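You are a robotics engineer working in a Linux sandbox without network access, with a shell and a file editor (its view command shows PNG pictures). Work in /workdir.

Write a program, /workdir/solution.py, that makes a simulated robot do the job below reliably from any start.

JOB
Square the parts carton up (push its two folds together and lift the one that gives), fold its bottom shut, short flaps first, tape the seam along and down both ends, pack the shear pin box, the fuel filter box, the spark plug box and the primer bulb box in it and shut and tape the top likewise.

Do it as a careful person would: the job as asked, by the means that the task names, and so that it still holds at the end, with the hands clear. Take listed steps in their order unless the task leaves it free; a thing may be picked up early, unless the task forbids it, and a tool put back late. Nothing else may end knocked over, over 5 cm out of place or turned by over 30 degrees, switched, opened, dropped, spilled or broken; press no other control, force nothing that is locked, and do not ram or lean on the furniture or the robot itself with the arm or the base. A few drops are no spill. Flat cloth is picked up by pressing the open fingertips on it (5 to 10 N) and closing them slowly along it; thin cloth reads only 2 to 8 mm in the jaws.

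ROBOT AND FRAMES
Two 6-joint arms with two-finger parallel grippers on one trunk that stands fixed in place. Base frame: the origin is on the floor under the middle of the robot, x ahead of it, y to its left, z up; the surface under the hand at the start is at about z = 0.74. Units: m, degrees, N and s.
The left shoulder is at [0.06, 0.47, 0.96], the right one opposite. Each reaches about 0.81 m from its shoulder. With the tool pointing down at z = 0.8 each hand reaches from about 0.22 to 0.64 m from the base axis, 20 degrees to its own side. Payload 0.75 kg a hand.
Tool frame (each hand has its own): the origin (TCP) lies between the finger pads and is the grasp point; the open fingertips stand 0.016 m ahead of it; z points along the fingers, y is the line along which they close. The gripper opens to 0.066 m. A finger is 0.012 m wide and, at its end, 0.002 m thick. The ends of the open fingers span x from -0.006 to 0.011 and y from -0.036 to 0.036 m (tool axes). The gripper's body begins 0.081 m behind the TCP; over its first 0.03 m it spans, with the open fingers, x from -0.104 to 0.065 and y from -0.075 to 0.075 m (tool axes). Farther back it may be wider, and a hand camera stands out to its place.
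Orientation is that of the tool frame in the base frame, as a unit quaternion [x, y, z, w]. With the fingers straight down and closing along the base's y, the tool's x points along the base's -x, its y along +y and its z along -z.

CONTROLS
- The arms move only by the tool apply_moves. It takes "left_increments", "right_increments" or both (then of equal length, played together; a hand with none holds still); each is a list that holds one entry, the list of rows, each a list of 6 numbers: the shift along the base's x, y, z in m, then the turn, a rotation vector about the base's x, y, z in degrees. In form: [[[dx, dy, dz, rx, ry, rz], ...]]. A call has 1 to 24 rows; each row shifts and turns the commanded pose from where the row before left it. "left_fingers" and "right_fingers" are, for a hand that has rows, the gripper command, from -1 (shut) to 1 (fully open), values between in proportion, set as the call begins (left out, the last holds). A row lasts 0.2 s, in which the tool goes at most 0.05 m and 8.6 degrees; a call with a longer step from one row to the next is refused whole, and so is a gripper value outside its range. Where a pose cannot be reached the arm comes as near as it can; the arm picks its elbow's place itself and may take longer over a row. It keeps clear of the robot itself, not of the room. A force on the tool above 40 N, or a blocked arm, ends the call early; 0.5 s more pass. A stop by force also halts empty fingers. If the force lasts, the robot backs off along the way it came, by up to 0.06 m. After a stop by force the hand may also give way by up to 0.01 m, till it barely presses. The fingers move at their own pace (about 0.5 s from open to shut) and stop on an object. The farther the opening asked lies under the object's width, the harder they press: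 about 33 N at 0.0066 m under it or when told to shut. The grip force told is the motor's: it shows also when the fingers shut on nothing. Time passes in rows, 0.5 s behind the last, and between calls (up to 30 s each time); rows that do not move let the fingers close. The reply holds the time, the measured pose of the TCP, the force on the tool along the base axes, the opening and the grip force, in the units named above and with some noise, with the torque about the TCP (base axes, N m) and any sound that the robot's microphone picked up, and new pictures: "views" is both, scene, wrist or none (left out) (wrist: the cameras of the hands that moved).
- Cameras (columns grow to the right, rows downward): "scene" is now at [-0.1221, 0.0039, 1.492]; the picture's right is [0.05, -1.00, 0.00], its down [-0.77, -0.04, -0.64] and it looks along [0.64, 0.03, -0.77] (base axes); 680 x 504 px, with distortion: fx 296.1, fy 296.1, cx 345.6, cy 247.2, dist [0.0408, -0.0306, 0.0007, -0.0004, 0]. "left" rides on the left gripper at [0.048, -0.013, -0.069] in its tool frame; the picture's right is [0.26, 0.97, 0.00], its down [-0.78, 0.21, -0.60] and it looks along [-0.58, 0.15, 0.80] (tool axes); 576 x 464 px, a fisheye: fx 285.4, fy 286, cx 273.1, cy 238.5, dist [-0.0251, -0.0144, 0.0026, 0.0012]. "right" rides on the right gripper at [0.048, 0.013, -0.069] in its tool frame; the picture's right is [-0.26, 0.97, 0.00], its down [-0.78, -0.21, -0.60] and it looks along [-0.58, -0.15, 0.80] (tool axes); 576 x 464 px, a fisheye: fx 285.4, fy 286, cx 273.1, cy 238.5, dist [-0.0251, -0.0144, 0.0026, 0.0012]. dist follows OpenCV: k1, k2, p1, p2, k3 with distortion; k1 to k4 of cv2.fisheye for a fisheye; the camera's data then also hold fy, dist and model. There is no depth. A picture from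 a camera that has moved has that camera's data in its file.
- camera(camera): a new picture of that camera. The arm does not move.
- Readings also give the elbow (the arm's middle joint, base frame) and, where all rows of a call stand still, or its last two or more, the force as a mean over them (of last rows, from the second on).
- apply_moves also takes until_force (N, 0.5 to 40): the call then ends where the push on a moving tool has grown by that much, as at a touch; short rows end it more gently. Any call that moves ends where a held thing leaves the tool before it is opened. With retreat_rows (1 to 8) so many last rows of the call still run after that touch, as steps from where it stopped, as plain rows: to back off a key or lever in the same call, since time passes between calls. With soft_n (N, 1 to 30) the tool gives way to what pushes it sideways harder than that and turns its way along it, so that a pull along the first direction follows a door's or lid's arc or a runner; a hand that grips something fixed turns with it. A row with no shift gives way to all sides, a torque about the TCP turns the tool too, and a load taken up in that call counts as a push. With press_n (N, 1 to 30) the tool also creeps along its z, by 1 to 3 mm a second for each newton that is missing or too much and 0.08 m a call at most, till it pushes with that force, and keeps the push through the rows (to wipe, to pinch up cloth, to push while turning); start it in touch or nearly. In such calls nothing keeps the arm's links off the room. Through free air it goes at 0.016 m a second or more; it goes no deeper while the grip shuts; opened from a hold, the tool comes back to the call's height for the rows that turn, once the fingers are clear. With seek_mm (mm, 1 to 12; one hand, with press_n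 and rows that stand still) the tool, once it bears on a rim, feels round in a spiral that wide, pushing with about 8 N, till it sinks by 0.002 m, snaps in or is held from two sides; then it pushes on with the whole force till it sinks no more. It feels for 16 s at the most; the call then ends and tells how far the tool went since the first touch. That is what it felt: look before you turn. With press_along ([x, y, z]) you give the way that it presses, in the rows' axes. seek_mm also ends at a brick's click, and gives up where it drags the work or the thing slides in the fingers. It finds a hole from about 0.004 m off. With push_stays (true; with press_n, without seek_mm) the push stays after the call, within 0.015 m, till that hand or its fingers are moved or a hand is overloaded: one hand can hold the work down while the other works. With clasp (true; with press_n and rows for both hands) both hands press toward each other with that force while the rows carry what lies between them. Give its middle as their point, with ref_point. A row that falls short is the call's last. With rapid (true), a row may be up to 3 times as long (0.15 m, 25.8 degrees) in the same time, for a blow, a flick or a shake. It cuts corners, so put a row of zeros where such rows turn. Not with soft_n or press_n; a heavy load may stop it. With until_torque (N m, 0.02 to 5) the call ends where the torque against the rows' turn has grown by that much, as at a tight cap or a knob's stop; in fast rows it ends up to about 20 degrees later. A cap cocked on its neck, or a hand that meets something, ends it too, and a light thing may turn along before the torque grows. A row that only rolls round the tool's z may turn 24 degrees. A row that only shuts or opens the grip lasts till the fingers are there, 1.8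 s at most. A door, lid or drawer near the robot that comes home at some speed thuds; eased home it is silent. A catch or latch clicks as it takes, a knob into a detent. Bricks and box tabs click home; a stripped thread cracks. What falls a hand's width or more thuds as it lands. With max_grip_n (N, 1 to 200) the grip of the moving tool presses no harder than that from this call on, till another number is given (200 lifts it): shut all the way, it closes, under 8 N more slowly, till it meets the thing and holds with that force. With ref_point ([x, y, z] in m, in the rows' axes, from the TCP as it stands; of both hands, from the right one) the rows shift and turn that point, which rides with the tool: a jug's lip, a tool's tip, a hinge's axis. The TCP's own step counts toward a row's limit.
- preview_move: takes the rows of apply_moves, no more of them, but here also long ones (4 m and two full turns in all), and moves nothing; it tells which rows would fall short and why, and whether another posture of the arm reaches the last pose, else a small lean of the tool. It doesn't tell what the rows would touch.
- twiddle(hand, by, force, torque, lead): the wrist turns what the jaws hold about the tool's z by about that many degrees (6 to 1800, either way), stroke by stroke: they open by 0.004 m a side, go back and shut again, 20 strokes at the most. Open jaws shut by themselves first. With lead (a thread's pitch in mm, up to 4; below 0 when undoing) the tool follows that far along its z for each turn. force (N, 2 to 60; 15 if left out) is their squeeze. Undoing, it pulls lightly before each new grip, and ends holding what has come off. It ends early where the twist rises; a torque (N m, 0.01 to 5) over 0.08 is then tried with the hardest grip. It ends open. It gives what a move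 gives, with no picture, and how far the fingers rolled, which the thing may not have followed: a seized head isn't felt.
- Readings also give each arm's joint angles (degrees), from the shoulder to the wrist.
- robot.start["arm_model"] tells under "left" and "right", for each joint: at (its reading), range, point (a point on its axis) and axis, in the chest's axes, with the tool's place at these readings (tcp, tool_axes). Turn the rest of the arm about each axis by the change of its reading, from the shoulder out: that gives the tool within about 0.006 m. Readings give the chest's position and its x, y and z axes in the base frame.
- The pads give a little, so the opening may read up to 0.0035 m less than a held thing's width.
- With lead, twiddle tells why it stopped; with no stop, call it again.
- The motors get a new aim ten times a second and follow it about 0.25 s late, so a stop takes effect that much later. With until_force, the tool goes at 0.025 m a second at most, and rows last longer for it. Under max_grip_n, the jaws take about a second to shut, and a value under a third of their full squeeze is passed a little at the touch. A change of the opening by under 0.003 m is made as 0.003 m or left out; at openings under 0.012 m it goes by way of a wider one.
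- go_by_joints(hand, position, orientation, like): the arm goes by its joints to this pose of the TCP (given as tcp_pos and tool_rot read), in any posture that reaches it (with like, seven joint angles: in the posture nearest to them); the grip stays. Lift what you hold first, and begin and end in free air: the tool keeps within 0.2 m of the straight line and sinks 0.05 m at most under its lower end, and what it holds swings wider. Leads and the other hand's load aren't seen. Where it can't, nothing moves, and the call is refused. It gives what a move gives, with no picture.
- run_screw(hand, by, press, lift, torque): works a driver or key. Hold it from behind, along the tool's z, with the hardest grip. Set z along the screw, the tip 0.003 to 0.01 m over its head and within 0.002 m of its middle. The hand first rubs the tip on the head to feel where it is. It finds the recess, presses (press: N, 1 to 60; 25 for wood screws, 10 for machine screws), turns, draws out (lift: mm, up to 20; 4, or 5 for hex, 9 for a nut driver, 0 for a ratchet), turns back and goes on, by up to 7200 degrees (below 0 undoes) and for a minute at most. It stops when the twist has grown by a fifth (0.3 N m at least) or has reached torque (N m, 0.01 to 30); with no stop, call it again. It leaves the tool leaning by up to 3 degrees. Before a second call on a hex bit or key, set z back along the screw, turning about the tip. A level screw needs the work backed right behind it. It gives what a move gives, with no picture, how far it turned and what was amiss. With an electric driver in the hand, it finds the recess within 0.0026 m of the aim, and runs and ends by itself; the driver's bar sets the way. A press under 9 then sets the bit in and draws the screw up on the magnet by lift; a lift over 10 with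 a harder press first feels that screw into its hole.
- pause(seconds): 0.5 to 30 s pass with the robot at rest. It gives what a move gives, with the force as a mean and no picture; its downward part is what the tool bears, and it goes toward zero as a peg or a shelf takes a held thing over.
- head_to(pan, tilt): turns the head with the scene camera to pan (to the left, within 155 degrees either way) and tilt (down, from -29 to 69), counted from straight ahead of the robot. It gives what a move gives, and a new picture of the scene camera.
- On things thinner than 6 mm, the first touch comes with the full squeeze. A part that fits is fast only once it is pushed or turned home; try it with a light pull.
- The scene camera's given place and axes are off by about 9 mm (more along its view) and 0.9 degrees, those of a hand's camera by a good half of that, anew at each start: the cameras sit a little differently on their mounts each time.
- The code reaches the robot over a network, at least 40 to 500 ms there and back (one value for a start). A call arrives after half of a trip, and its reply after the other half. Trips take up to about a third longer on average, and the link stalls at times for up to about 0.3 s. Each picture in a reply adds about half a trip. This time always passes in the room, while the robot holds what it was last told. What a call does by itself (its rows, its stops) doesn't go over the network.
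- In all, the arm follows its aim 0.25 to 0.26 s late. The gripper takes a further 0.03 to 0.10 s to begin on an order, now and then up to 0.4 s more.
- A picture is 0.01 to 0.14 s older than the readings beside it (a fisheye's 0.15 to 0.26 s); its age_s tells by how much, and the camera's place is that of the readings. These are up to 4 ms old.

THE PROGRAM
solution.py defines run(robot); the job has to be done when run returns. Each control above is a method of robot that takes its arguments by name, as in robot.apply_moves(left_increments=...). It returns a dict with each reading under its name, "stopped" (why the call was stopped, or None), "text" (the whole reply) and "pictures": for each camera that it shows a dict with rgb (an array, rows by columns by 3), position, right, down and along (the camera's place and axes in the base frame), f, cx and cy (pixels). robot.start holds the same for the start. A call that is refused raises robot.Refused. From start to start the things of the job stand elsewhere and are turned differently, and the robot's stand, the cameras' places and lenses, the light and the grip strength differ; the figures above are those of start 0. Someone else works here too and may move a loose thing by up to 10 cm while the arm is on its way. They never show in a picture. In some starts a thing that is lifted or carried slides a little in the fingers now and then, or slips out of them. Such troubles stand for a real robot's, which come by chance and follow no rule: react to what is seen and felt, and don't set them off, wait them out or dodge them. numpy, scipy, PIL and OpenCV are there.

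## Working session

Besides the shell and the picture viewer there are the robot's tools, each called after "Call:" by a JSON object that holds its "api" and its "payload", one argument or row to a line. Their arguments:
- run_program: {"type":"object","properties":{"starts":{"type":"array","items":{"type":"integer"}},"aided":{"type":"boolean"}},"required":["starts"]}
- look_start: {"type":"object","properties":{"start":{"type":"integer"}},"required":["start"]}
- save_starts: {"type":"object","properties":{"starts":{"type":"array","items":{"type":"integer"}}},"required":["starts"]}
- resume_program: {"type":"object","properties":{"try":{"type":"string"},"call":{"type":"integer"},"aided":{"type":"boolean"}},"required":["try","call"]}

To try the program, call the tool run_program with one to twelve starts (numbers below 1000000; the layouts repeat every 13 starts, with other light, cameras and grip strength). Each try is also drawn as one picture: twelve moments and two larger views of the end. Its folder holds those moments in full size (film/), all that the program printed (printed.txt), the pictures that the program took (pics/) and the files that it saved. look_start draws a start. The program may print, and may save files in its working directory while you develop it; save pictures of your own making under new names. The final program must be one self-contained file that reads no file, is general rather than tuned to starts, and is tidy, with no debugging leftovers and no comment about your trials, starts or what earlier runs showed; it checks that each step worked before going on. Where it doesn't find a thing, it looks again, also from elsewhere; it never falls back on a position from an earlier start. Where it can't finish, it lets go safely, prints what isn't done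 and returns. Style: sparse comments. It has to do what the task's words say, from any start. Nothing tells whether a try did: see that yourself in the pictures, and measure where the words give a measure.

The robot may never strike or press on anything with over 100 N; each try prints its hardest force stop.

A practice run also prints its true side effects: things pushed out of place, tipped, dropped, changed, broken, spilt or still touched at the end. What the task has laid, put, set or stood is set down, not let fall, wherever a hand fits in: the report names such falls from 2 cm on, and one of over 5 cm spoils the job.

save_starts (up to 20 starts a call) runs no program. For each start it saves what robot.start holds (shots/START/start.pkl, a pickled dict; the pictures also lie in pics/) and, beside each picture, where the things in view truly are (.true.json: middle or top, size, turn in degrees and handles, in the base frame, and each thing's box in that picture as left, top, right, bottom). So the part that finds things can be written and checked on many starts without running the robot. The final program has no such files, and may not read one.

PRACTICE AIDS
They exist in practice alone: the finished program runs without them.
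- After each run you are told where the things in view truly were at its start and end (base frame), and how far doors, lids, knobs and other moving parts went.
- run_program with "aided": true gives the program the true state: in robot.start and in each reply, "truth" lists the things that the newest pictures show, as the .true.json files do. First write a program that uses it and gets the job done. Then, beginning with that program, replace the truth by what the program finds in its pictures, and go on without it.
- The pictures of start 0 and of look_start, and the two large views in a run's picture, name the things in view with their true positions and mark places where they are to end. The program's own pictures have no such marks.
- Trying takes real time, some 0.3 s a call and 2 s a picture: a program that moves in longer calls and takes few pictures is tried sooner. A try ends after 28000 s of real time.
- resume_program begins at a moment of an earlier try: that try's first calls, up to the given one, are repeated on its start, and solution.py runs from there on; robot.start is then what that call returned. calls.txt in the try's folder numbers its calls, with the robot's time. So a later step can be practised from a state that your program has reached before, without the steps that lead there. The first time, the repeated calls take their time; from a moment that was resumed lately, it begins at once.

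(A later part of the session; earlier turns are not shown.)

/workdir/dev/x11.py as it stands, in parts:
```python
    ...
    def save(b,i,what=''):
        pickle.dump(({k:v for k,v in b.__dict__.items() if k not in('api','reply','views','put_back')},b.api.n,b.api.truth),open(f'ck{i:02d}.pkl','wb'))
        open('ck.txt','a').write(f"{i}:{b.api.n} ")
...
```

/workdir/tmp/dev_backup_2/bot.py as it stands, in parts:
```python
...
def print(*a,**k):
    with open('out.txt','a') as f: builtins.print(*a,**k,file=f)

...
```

Call:
{"api": "run_program", "payload": {
  "starts": [1018,1019,1021,1022,1023,1024]
}}

```text
start 1018: the program ran to its end; ended at 1281 s after 686 calls; force stops 0; side effects: none; picture: runs/109_start1018/film.png
truly, at the start (base frame, m): parts carton middle [0.424, -0.035, 0.742], turned -84.0 degrees; shear pin box middle [0.304, -0.326, 0.752], turned 38.0 degrees; parts carton inside top [0.382, -0.04, 0.813], turned -84.0 degrees; fuel filter box middle [0.335, 0.139, 0.758], turned -149.0 degrees; spark plug box middle [0.44, 0.191, 0.753], turned 56.0 degrees; primer bulb box middle [0.513, -0.316, 0.756], turned -176.0 degrees; parts carton back bottom flap middle [0.355, -0.183, 0.751], turned to 0.0 degrees (shut 90.0, open 0.0); parts carton back wall middle [0.438, -0.174, 0.751], turned to 178.0 degrees (shut 90.0, open 0.0); parts carton back top flap middle [0.522, -0.165, 0.751], turned to 0.0 degrees (shut 90.0, open 0.0); parts carton front bottom flap middle [0.34, -0.044, 0.742], turned to 0.0 degrees (shut 90.0, open 0.0); parts carton left bottom flap middle [0.341, -0.014, 0.748], turned to 0.0 degrees (shut 90.0, open 0.0); parts carton left wall middle [0.42, -0.005, 0.748], turned to 2.0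 degrees (shut 90.0, open 0.0); parts carton front top flap middle [0.507, -0.026, 0.742], turned to 0.0 degrees (shut 90.0, open 0.0); parts carton left top flap middle [0.5, 0.003, 0.748], turned to 0.0 degrees (shut 90.0, open 0.0); red tape gun middle [0.537, -0.469, 0.769], turned 11.0 degrees; leaflet middle [0.753, 0.004, 0.873], turned -106.0 degrees
truly, at the end (base frame, m): parts carton middle [0.394, 0.019, 0.79], turned -22.0 degrees; parts carton back top flap middle [0.352, -0.08, 0.838], turned to 90.8 degrees (shut 90.0, open 0.0); parts carton back wall middle [0.339, -0.114, 0.79], turned to 89.5 degrees (shut 90.0, open 0.0); parts carton left top flap middle [0.305, -0.023, 0.829], turned to 97.7 degrees (shut 90.0, open 0.0); parts carton front top flap middle [0.381, -0.014, 0.838], turned to 90.7 degrees (shut 90.0, open 0.0); red tape gun middle [0.538, -0.469, 0.769], turned 10.0 degrees; parts carton left wall middle [0.272, -0.009, 0.79], turned to 90.5 degrees (shut 90.0, open 0.0)
truly, parts that move: parts carton back bottom flap turns from 90 (shut) to 0 (open) degrees: 0 at the start, -10.3 to 90.7 on the way, 90 at the end; parts carton back wall turns from 90 (shut) to 0 (open) degrees: 178 at the start, 45 to 178 on the way, 89.5 at the end; parts carton back top flap turns from 90 (shut) to 0 (open) degrees: 0 at the start, -96.9 to 90.9 on the way, 90.8 at the end; parts carton front bottom flap turns from 90 (shut) to 0 (open) degrees: 0 at the start, 0 to 90.6 on the way, 90 at the end; parts carton left bottom flap turns from 90 (shut) to 0 (open) degrees: 0 at the start, 0 to 159.4 on the way, 89.7 at the end; parts carton left wall turns from 90 (shut) to 0 (open) degrees: 2 at the start, 2 to 135 on the way, 90.5 at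 the end; parts carton front top flap turns from 90 (shut) to 0 (open) degrees: 0 at the start, -96 to 90.8 on the way, 90.7 at the end; parts carton left top flap turns from 90 (shut) to 0 (open) degrees: 0 at the start, -1.4 to 161.4 on the way, 97.7 at the end
the carton is packed, shut and taped

start 1019: the program ran to its end; ended at 1669 s after 895 calls; force stops 0; side effects: none; picture: runs/109_start1019/film.png
truly, at the start (base frame, m): parts carton middle [0.328, -0.05, 0.742], turned -83.0 degrees; shear pin box middle [0.329, -0.326, 0.752], turned 30.0 degrees; parts carton inside top [0.286, -0.055, 0.813], turned -83.0 degrees; fuel filter box middle [0.552, 0.014, 0.758], turned 143.0 degrees; spark plug box middle [0.337, 0.166, 0.753], turned -57.0 degrees; primer bulb box middle [0.56, -0.271, 0.756], turned 113.0 degrees; parts carton left wall middle [0.324, -0.02, 0.748], turned to 2.0 degrees (shut 90.0, open 0.0); parts carton left top flap middle [0.404, -0.011, 0.748], turned to 0.0 degrees (shut 90.0, open 0.0); parts carton front top flap middle [0.411, -0.04, 0.742], turned to 0.0 degrees (shut 90.0, open 0.0); parts carton left bottom flap middle [0.245, -0.03, 0.748], turned to 0.0 degrees (shut 90.0, open 0.0); parts carton front bottom flap middle [0.245, -0.06, 0.742], turned to 0.0 degrees (shut 90.0, open 0.0); parts carton back wall middle [0.345, -0.189, 0.751], turned to 178.0 degrees (shut 90.0, open 0.0); parts carton back bottom flap middle [0.262, -0.199, 0.751], turned to 0.0 degrees (shut 90.0, open 0.0); parts carton back top flap middle [0.428, -0.179, 0.751], turned to 0.0 degrees (shut 90.0, open 0.0); red tape gun middle [0.456, -0.523, 0.769], turned 17.0 degrees
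truly, at the end (base frame, m): parts carton middle [0.382, 0.01, 0.79], turned -19.0 degrees; parts carton back top flap middle [0.352, -0.094, 0.838], turned to 90.4 degrees (shut 90.0, open 0.0); parts carton back wall middle [0.341, -0.127, 0.79], turned to 92.1 degrees (shut 90.0, open 0.0); parts carton left top flap middle [0.299, -0.036, 0.83], turned to 97.0 degrees (shut 90.0, open 0.0); parts carton front top flap middle [0.37, -0.023, 0.838], turned to 90.6 degrees (shut 90.0, open 0.0); red tape gun middle [0.458, -0.528, 0.769], turned 16.0 degrees; parts carton left wall middle [0.265, -0.026, 0.79], turned to 87.9 degrees (shut 90.0, open 0.0)
truly, parts that move: parts carton left wall turns from 90 (shut) to 0 (open) degrees: 2 at the start, 2 to 135 on the way, 87.9 at the end; parts carton left top flap turns from 90 (shut) to 0 (open) degrees: 0 at the start, -1.4 to 162.5 on the way, 97 at the end; parts carton front top flap turns from 90 (shut) to 0 (open) degrees: 0 at the start, -100.3 to 90.6 on the way, 90.6 at the end; parts carton left bottom flap turns from 90 (shut) to 0 (open) degrees: 0 at the start, 0 to 162.3 on the way, 89.7 at the end; parts carton front bottom flap turns from 90 (shut) to 0 (open) degrees: 0 at the start, -0.1 to 90.6 on the way, 90 at the end; parts carton back wall turns from 90 (shut) to 0 (open) degrees: 178 at the start, 45 to 178 on the way, 92.1 at the end; parts carton back bottom flap turns from 90 (shut) to 0 (open) degrees: 0 at the start, -9.8 to 90.6 on the way, 90 at the end; parts carton back top flap turns from 90 (shut) to 0 (open) degrees: 0 at the start, -96.7 to 90.6 on the way, 90.4 at the end
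not yet: the right hand does not reach [ 0.361 -0.238  0.765]
not yet: an arm has fallen short of its path
not yet: it does not come out right
not yet: the roller is caught
the carton is packed, shut and taped

start 1021: the program ran to its end; ended at 1325 s after 685 calls; force stops 0; side effects: none; picture: runs/109_start1021/film.png
truly, at the start (base frame, m): shear pin box middle [0.32, -0.238, 0.752], turned -73.0 degrees; parts carton inside top [0.382, 0.046, 0.813], turned -94.0 degrees; fuel filter box middle [0.513, 0.203, 0.758], turned -161.0 degrees; spark plug box middle [0.297, 0.22, 0.753], turned 156.0 degrees; primer bulb box middle [0.553, -0.209, 0.756], turned -28.0 degrees; parts carton back bottom flap middle [0.331, -0.091, 0.751], turned to 0.0 degrees (shut 90.0, open 0.0); parts carton back wall middle [0.415, -0.096, 0.751], turned to 178.0 degrees (shut 90.0, open 0.0); parts carton left bottom flap middle [0.346, 0.079, 0.748], turned to 0.0 degrees (shut 90.0, open 0.0); parts carton left wall middle [0.425, 0.074, 0.748], turned to 2.0 degrees (shut 90.0, open 0.0); parts carton front bottom flap middle [0.34, 0.049, 0.742], turned to 0.0 degrees (shut 90.0, open 0.0); parts carton back top flap middle [0.498, -0.101, 0.751], turned to 0.0 degrees (shut 90.0, open 0.0); parts carton left top flap middle [0.505, 0.069, 0.748], turned to 0.0 degrees (shut 90.0, open 0.0); parts carton front top flap middle [0.507, 0.039, 0.742], turned to 0.0 degrees (shut 90.0, open 0.0); red tape gun middle [0.486, -0.427, 0.769], turned 23.0 degrees; leaflet middle [0.766, 0.135, 0.873], turned -105.0 degrees
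truly, at the end (base frame, m): parts carton middle [0.412, 0.005, 0.79], turned -23.0 degrees; parts carton back top flap middle [0.365, -0.093, 0.838], turned to 90.4 degrees (shut 90.0, open 0.0); parts carton back wall middle [0.351, -0.126, 0.79], turned to 87.9 degrees (shut 90.0, open 0.0); red tape gun middle [0.491, -0.428, 0.769], turned 22.0 degrees; parts carton left top flap middle [0.32, -0.036, 0.831], turned to 95.5 degrees (shut 90.0, open 0.0); parts carton front top flap middle [0.398, -0.028, 0.838], turned to 90.6 degrees (shut 90.0, open 0.0); parts carton left wall middle [0.287, -0.021, 0.79], turned to 92.1 degrees (shut 90.0, open 0.0)
truly, parts that move: parts carton back bottom flap turns from 90 (shut) to 0 (open) degrees: 0 at the start, -7.7 to 90.5 on the way, 90 at the end; parts carton back wall turns from 90 (shut) to 0 (open) degrees: 178 at the start, 45 to 178 on the way, 87.9 at the end; parts carton left bottom flap turns from 90 (shut) to 0 (open) degrees: 0 at the start, 0 to 159.5 on the way, 89.7 at the end; parts carton left wall turns from 90 (shut) to 0 (open) degrees: 2 at the start, 2 to 135 on the way, 92.1 at the end; parts carton front bottom flap turns from 90 (shut) to 0 (open) degrees: 0 at the start, -0.1 to 90.5 on the way, 90 at the end; parts carton back top flap turns from 90 (shut) to 0 (open) degrees: 0 at the start, -97.1 to 90.6 on the way, 90.4 at the end; parts carton left top flap turns from 90 (shut) to 0 (open) degrees: 0 at the start, -1.4 to 160.3 on the way, 95.5 at the end; parts carton front top flap turns from 90 (shut) to 0 (open) degrees: 0 at the start, -97.3 to 90.6 on the way, 90.6 at the end
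the carton is packed, shut and taped

start 1022: the program ran to its end; ended at 1509 s after 708 calls; force stops 0; side effects: none; picture: runs/109_start1022/film.png
truly, at the start (base frame, m): parts carton middle [0.418, 0.065, 0.742], turned -98.0 degrees; shear pin box middle [0.278, -0.225, 0.752], turned 59.0 degrees; parts carton inside top [0.377, 0.071, 0.813], turned -98.0 degrees; fuel filter box middle [0.526, 0.239, 0.758], turned 111.0 degrees; spark plug box middle [0.383, 0.275, 0.753], turned 143.0 degrees; primer bulb box middle [0.419, -0.246, 0.756], turned 133.0 degrees; parts carton back bottom flap middle [0.315, -0.061, 0.751], turned to 0.0 degrees (shut 90.0, open 0.0); parts carton back wall middle [0.398, -0.073, 0.751], turned to 178.0 degrees (shut 90.0, open 0.0); parts carton left bottom flap middle [0.343, 0.107, 0.748], turned to 0.0 degrees (shut 90.0, open 0.0); parts carton left wall middle [0.423, 0.095, 0.748], turned to 2.0 degrees (shut 90.0, open 0.0); parts carton front bottom flap middle [0.335, 0.077, 0.742], turned to 0.0 degrees (shut 90.0, open 0.0); parts carton back top flap middle [0.481, -0.086, 0.751], turned to 0.0 degrees (shut 90.0, open 0.0); parts carton left top flap middle [0.502, 0.083, 0.748], turned to 0.0 degrees (shut 90.0, open 0.0); parts carton front top flap middle [0.501, 0.053, 0.742], turned to 0.0 degrees (shut 90.0, open 0.0)
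truly, at the end (base frame, m): parts carton middle [0.398, 0.001, 0.79], turned -21.0 degrees; parts carton back top flap middle [0.358, -0.1, 0.838], turned to 90.7 degrees (shut 90.0, open 0.0); parts carton back wall middle [0.346, -0.133, 0.79], turned to 89.5 degrees (shut 90.0, open 0.0); parts carton right top flap middle [0.434, -0.089, 0.83], turned to 96.8 degrees (shut 90.0, open 0.0); parts carton left top flap middle [0.309, -0.043, 0.829], turned to 97.9 degrees (shut 90.0, open 0.0); parts carton front top flap middle [0.385, -0.033, 0.838], turned to 90.7 degrees (shut 90.0, open 0.0); red tape gun middle [0.541, -0.417, 0.769], turned -1.0 degrees; parts carton left wall middle [0.276, -0.03, 0.79], turned to 90.5 degrees (shut 90.0, open 0.0)
truly, parts that move: parts carton back bottom flap turns from 90 (shut) to 0 (open) degrees: 0 at the start, -14.6 to 90.8 on the way, 90 at the end; parts carton back wall turns from 90 (shut) to 0 (open) degrees: 178 at the start, 45 to 178 on the way, 89.5 at the end; parts carton left bottom flap turns from 90 (shut) to 0 (open) degrees: 0 at the start, 0 to 160.9 on the way, 89.7 at the end; parts carton left wall turns from 90 (shut) to 0 (open) degrees: 2 at the start, 2 to 135 on the way, 90.5 at the end; parts carton front bottom flap turns from 90 (shut) to 0 (open) degrees: 0 at the start, 0 to 90.7 on the way, 90 at the end; parts carton back top flap turns from 90 (shut) to 0 (open) degrees: 0 at the start, -98.3 to 90.9 on the way, 90.7 at the end; parts carton left top flap turns from 90 (shut) to 0 (open) degrees: 0 at the start, -1.4 to 164.1 on the way, 97.9 at the end; parts carton front top flap turns from 90 (shut) to 0 (open) degrees: 0 at the start, -98.6 to 90.8 on the way, 90.7 at the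 end
not yet: the fuel filter box has been moved
not yet: the primer bulb box has been moved
the carton is packed, shut and taped

start 1023: the program ran to its end; ended at 1319 s after 673 calls; force stops 0; side effects: none; picture: runs/109_start1023/film.png
truly, at the start (base frame, m): shear pin box middle [0.427, -0.303, 0.752], turned 16.0 degrees; parts carton inside top [0.311, 0.027, 0.813], turned -90.0 degrees; fuel filter box middle [0.4, 0.253, 0.758], turned 55.0 degrees; spark plug box middle [0.258, 0.228, 0.753], turned -7.0 degrees; primer bulb box middle [0.287, -0.301, 0.756], turned 102.0 degrees; parts carton back wall middle [0.352, -0.113, 0.751], turned to 178.0 degrees (shut 90.0, open 0.0); parts carton back bottom flap middle [0.268, -0.112, 0.751], turned to 0.0 degrees (shut 90.0, open 0.0); parts carton back top flap middle [0.436, -0.113, 0.751], turned to 0.0 degrees (shut 90.0, open 0.0); parts carton left wall middle [0.353, 0.057, 0.748], turned to 2.0 degrees (shut 90.0, open 0.0); parts carton left bottom flap middle [0.273, 0.058, 0.748], turned to 0.0 degrees (shut 90.0, open 0.0); parts carton left top flap middle [0.433, 0.057, 0.748], turned to 0.0 degrees (shut 90.0, open 0.0); parts carton front bottom flap middle [0.269, 0.028, 0.742], turned to 0.0 degrees (shut 90.0, open 0.0); parts carton front top flap middle [0.436, 0.027, 0.742], turned to 0.0 degrees (shut 90.0, open 0.0); leaflet middle [0.644, 0.036, 0.873], turned -103.0 degrees; red tape gun middle [0.494, -0.417, 0.769], turned 2.0 degrees
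truly, at the end (base frame, m): parts carton middle [0.39, 0.043, 0.79], turned -24.0 degrees; parts carton back top flap middle [0.342, -0.054, 0.838], turned to 90.5 degrees (shut 90.0, open 0.0); red tape gun middle [0.495, -0.416, 0.769], turned 2.0 degrees; parts carton back wall middle [0.327, -0.086, 0.79], turned to 88.0 degrees (shut 90.0, open 0.0); parts carton front top flap middle [0.375, 0.01, 0.838], turned to 90.5 degrees (shut 90.0, open 0.0); parts carton left top flap middle [0.297, 0.004, 0.829], turned to 98.6 degrees (shut 90.0, open 0.0); parts carton left wall middle [0.265, 0.019, 0.79], turned to 92.0 degrees (shut 90.0, open 0.0)
truly, parts that move: parts carton back wall turns from 90 (shut) to 0 (open) degrees: 178 at the start, 45 to 178 on the way, 88 at the end; parts carton back bottom flap turns from 90 (shut) to 0 (open) degrees: 0 at the start, -14.9 to 90.6 on the way, 90 at the end; parts carton back top flap turns from 90 (shut) to 0 (open) degrees: 0 at the start, -95 to 90.6 on the way, 90.5 at the end; parts carton left wall turns from 90 (shut) to 0 (open) degrees: 2 at the start, 2 to 135 on the way, 92 at the end; parts carton left bottom flap turns from 90 (shut) to 0 (open) degrees: 0 at the start, 0 to 162 on the way, 89.7 at the end; parts carton left top flap turns from 90 (shut) to 0 (open) degrees: 0 at the start, -1.4 to 162.8 on the way, 98.6 at the end; parts carton front bottom flap turns from 90 (shut) to 0 (open) degrees: 0 at the start, -0.1 to 90.5 on the way, 90 at the end; parts carton front top flap turns from 90 (shut) to 0 (open) degrees: 0 at the start, -97.8 to 90.6 on the way, 90.5 at the end
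the carton is packed, shut and taped

start 1024: the program ran to its end; ended at 1298 s after 694 calls; force stops 0; side effects: none; picture: runs/109_start1024/film.png
truly, at the start (base frame, m): shear pin box middle [0.28, -0.276, 0.752], turned 86.0 degrees; parts carton inside top [0.376, -0.007, 0.813], turned -75.0 degrees; fuel filter box middle [0.325, 0.296, 0.758], turned -4.0 degrees; spark plug box middle [0.41, 0.152, 0.753], turned -177.0 degrees; primer bulb box middle [0.489, -0.284, 0.756], turned 35.0 degrees; parts carton back bottom flap middle [0.372, -0.153, 0.751], turned to 0.0 degrees (shut 90.0, open 0.0); parts carton back wall middle [0.453, -0.132, 0.751], turned to 178.0 degrees (shut 90.0, open 0.0); parts carton front bottom flap middle [0.336, -0.018, 0.742], turned to 0.0 degrees (shut 90.0, open 0.0); parts carton left bottom flap middle [0.332, 0.012, 0.748], turned to 0.0 degrees (shut 90.0, open 0.0); parts carton left wall middle [0.409, 0.033, 0.748], turned to 2.0 degrees (shut 90.0, open 0.0); parts carton back top flap middle [0.534, -0.11, 0.751], turned to 0.0 degrees (shut 90.0, open 0.0); parts carton front top flap middle [0.498, 0.025, 0.742], turned to 0.0 degrees (shut 90.0, open 0.0); parts carton left top flap middle [0.486, 0.053, 0.748], turned to 0.0 degrees (shut 90.0, open 0.0); red tape gun middle [0.395, -0.469, 0.769], turned 27.0 degrees; leaflet middle [0.717, -0.089, 0.873], turned -79.0 degrees
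truly, at the end (base frame, m): parts carton middle [0.408, 0.002, 0.79], turned -21.0 degrees; parts carton back top flap middle [0.369, -0.098, 0.838], turned to 90.8 degrees (shut 90.0, open 0.0); red tape gun middle [0.4, -0.474, 0.769], turned 25.0 degrees; parts carton back wall middle [0.356, -0.131, 0.79], turned to 89.7 degrees (shut 90.0, open 0.0); parts carton left top flap middle [0.32, -0.041, 0.83], turned to 97.1 degrees (shut 90.0, open 0.0); parts carton front top flap middle [0.395, -0.031, 0.838], turned to 90.8 degrees (shut 90.0, open 0.0); parts carton left wall middle [0.287, -0.028, 0.79], turned to 90.3 degrees (shut 90.0, open 0.0)
truly, parts that move: parts carton back bottom flap turns from 90 (shut) to 0 (open) degrees: 0 at the start, -15.9 to 90.8 on the way, 90 at the end; parts carton back wall turns from 90 (shut) to 0 (open) degrees: 178 at the start, 45 to 178 on the way, 89.7 at the end; parts carton front bottom flap turns from 90 (shut) to 0 (open) degrees: 0 at the start, 0 to 90.7 on the way, 90 at the end; parts carton left bottom flap turns from 90 (shut) to 0 (open) degrees: 0 at the start, 0 to 158.3 on the way, 89.7 at the end; parts carton left wall turns from 90 (shut) to 0 (open) degrees: 2 at the start, 2 to 135 on the way, 90.3 at the end; parts carton back top flap turns from 90 (shut) to 0 (open) degrees: 0 at the start, -95.7 to 90.9 on the way, 90.8 at the end; parts carton front top flap turns from 90 (shut) to 0 (open) degrees: 0 at the start, -97.7 to 90.8 on the way, 90.8 at the end; parts carton left top flap turns from 90 (shut) to 0 (open) degrees: 0 at the start, -1.4 to 162.9 on the way, 97.1 at the end
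not yet: stopped in row 1 (left hand): the held thing left the tool; the commanded pose is now the measured one
the carton is packed, shut and taped
```

```bash
cd /workdir && cmp solution.py tmp/v4.py && cat ends.py && ls runs/109_start1019 && ls runs/109_start1019/pics | wc -l
```

```text
"""the pictures that the program took of the carton after each tape pass, straightened"""
import sys,glob,os
from PIL import Image,ImageDraw
rows=[]
for d in sorted(sum((glob.glob(f'/workdir/runs/{a}*') for a in sys.argv[1:]),[])):
    P=sorted((int(os.path.basename(f).split('_')[0]),f) for f in glob.glob(d+'/pics/*.png'))
    row=[]
    for i in range(1,len(P)-3):
        if P[i][0]-P[i-1][0]>=34 and P[i+1][0]-P[i][0]==1 and P[i][0]>300:
            for n,f in P[i+2:i+4]:
                m=Image.open(f).convert('RGB').crop((130,70,430,330)).rotate(180); ImageDraw.Draw(m).text((2,2),f"{d.split('start')[-1]} {n}",fill=(255,255,0)); row.append(m)
    rows.append(row)
W=Image.new('RGB',(300*max(map(len,rows)),260*len(rows)))
for j,r in enumerate(rows):
    for i,m in enumerate(r): W.paste(m,(300*i,260*j))
W.save('/workdir/tmp/m.png'); print(W.size)
calls.txt
film
film.png
pics
printed.txt
solution.py
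252
```

View /workdir/runs/109_start1019/film.png

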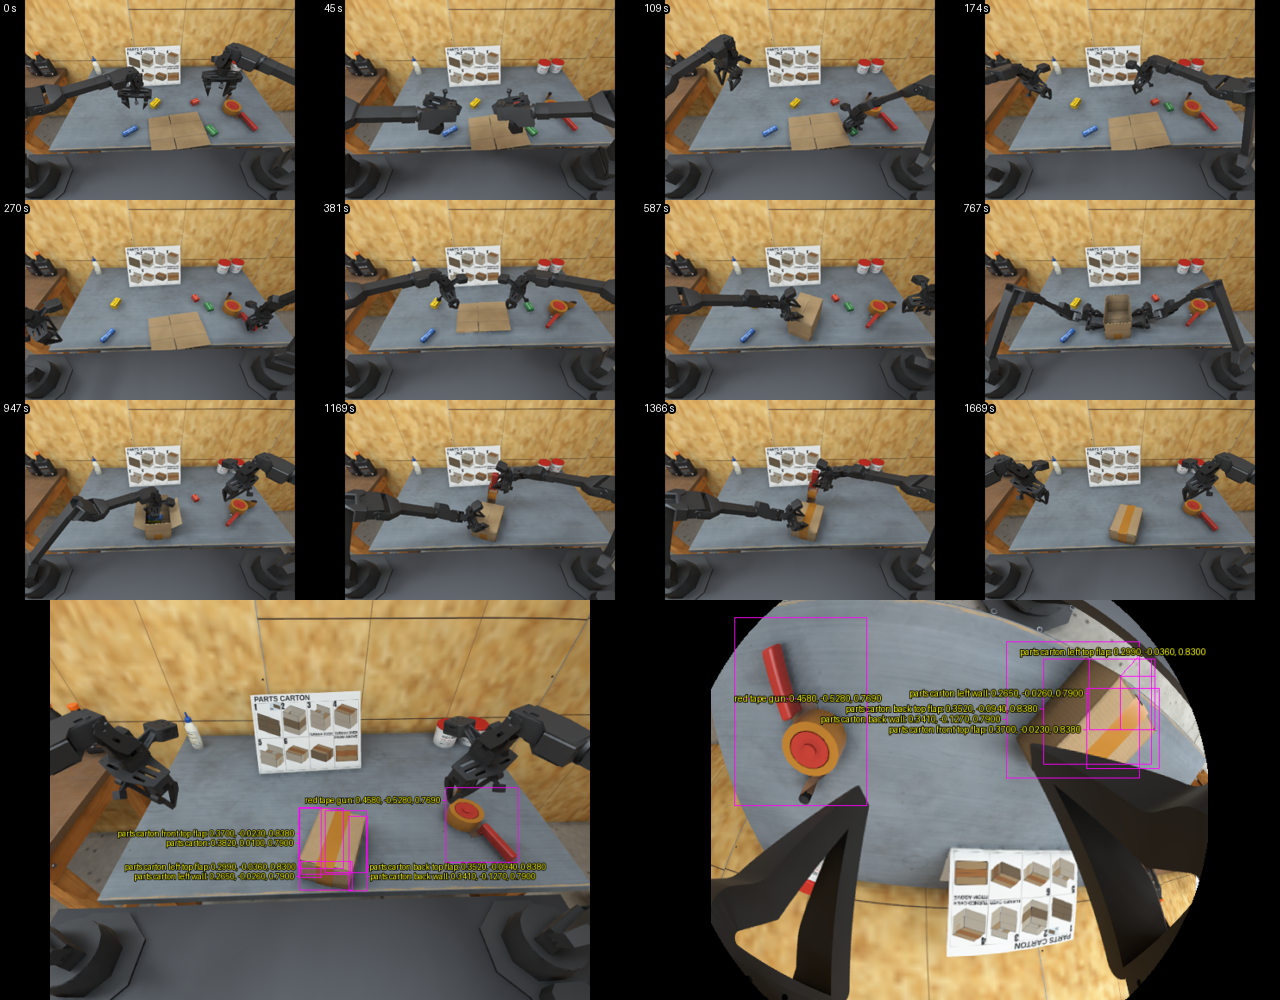

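```bash
cd /workdir && python3 ends.py 109_start && python3 -c "
from PIL import Image
m=Image.open('tmp/m.png'); print(m.size); s=min(1,1800/m.size[0]); m.resize((int(m.size[0]*s),int(m.size[1]*s))).save('tmp/m109.png')"; head -3 runs/109_start1019/calls.txt | cut -c1-250; cat runs/109_start1019/printed.txt
```

```text
(2400, 1560)
(2400, 1560)
1 1.4 s apply_moves
2 3.1 s go_by_joints
3 3.9 s apply_moves
not yet: the right hand does not reach [ 0.361 -0.238  0.765]
not yet: an arm has fallen short of its path
not yet: it does not come out right
not yet: the roller is caught
the carton is packed, shut and taped
```

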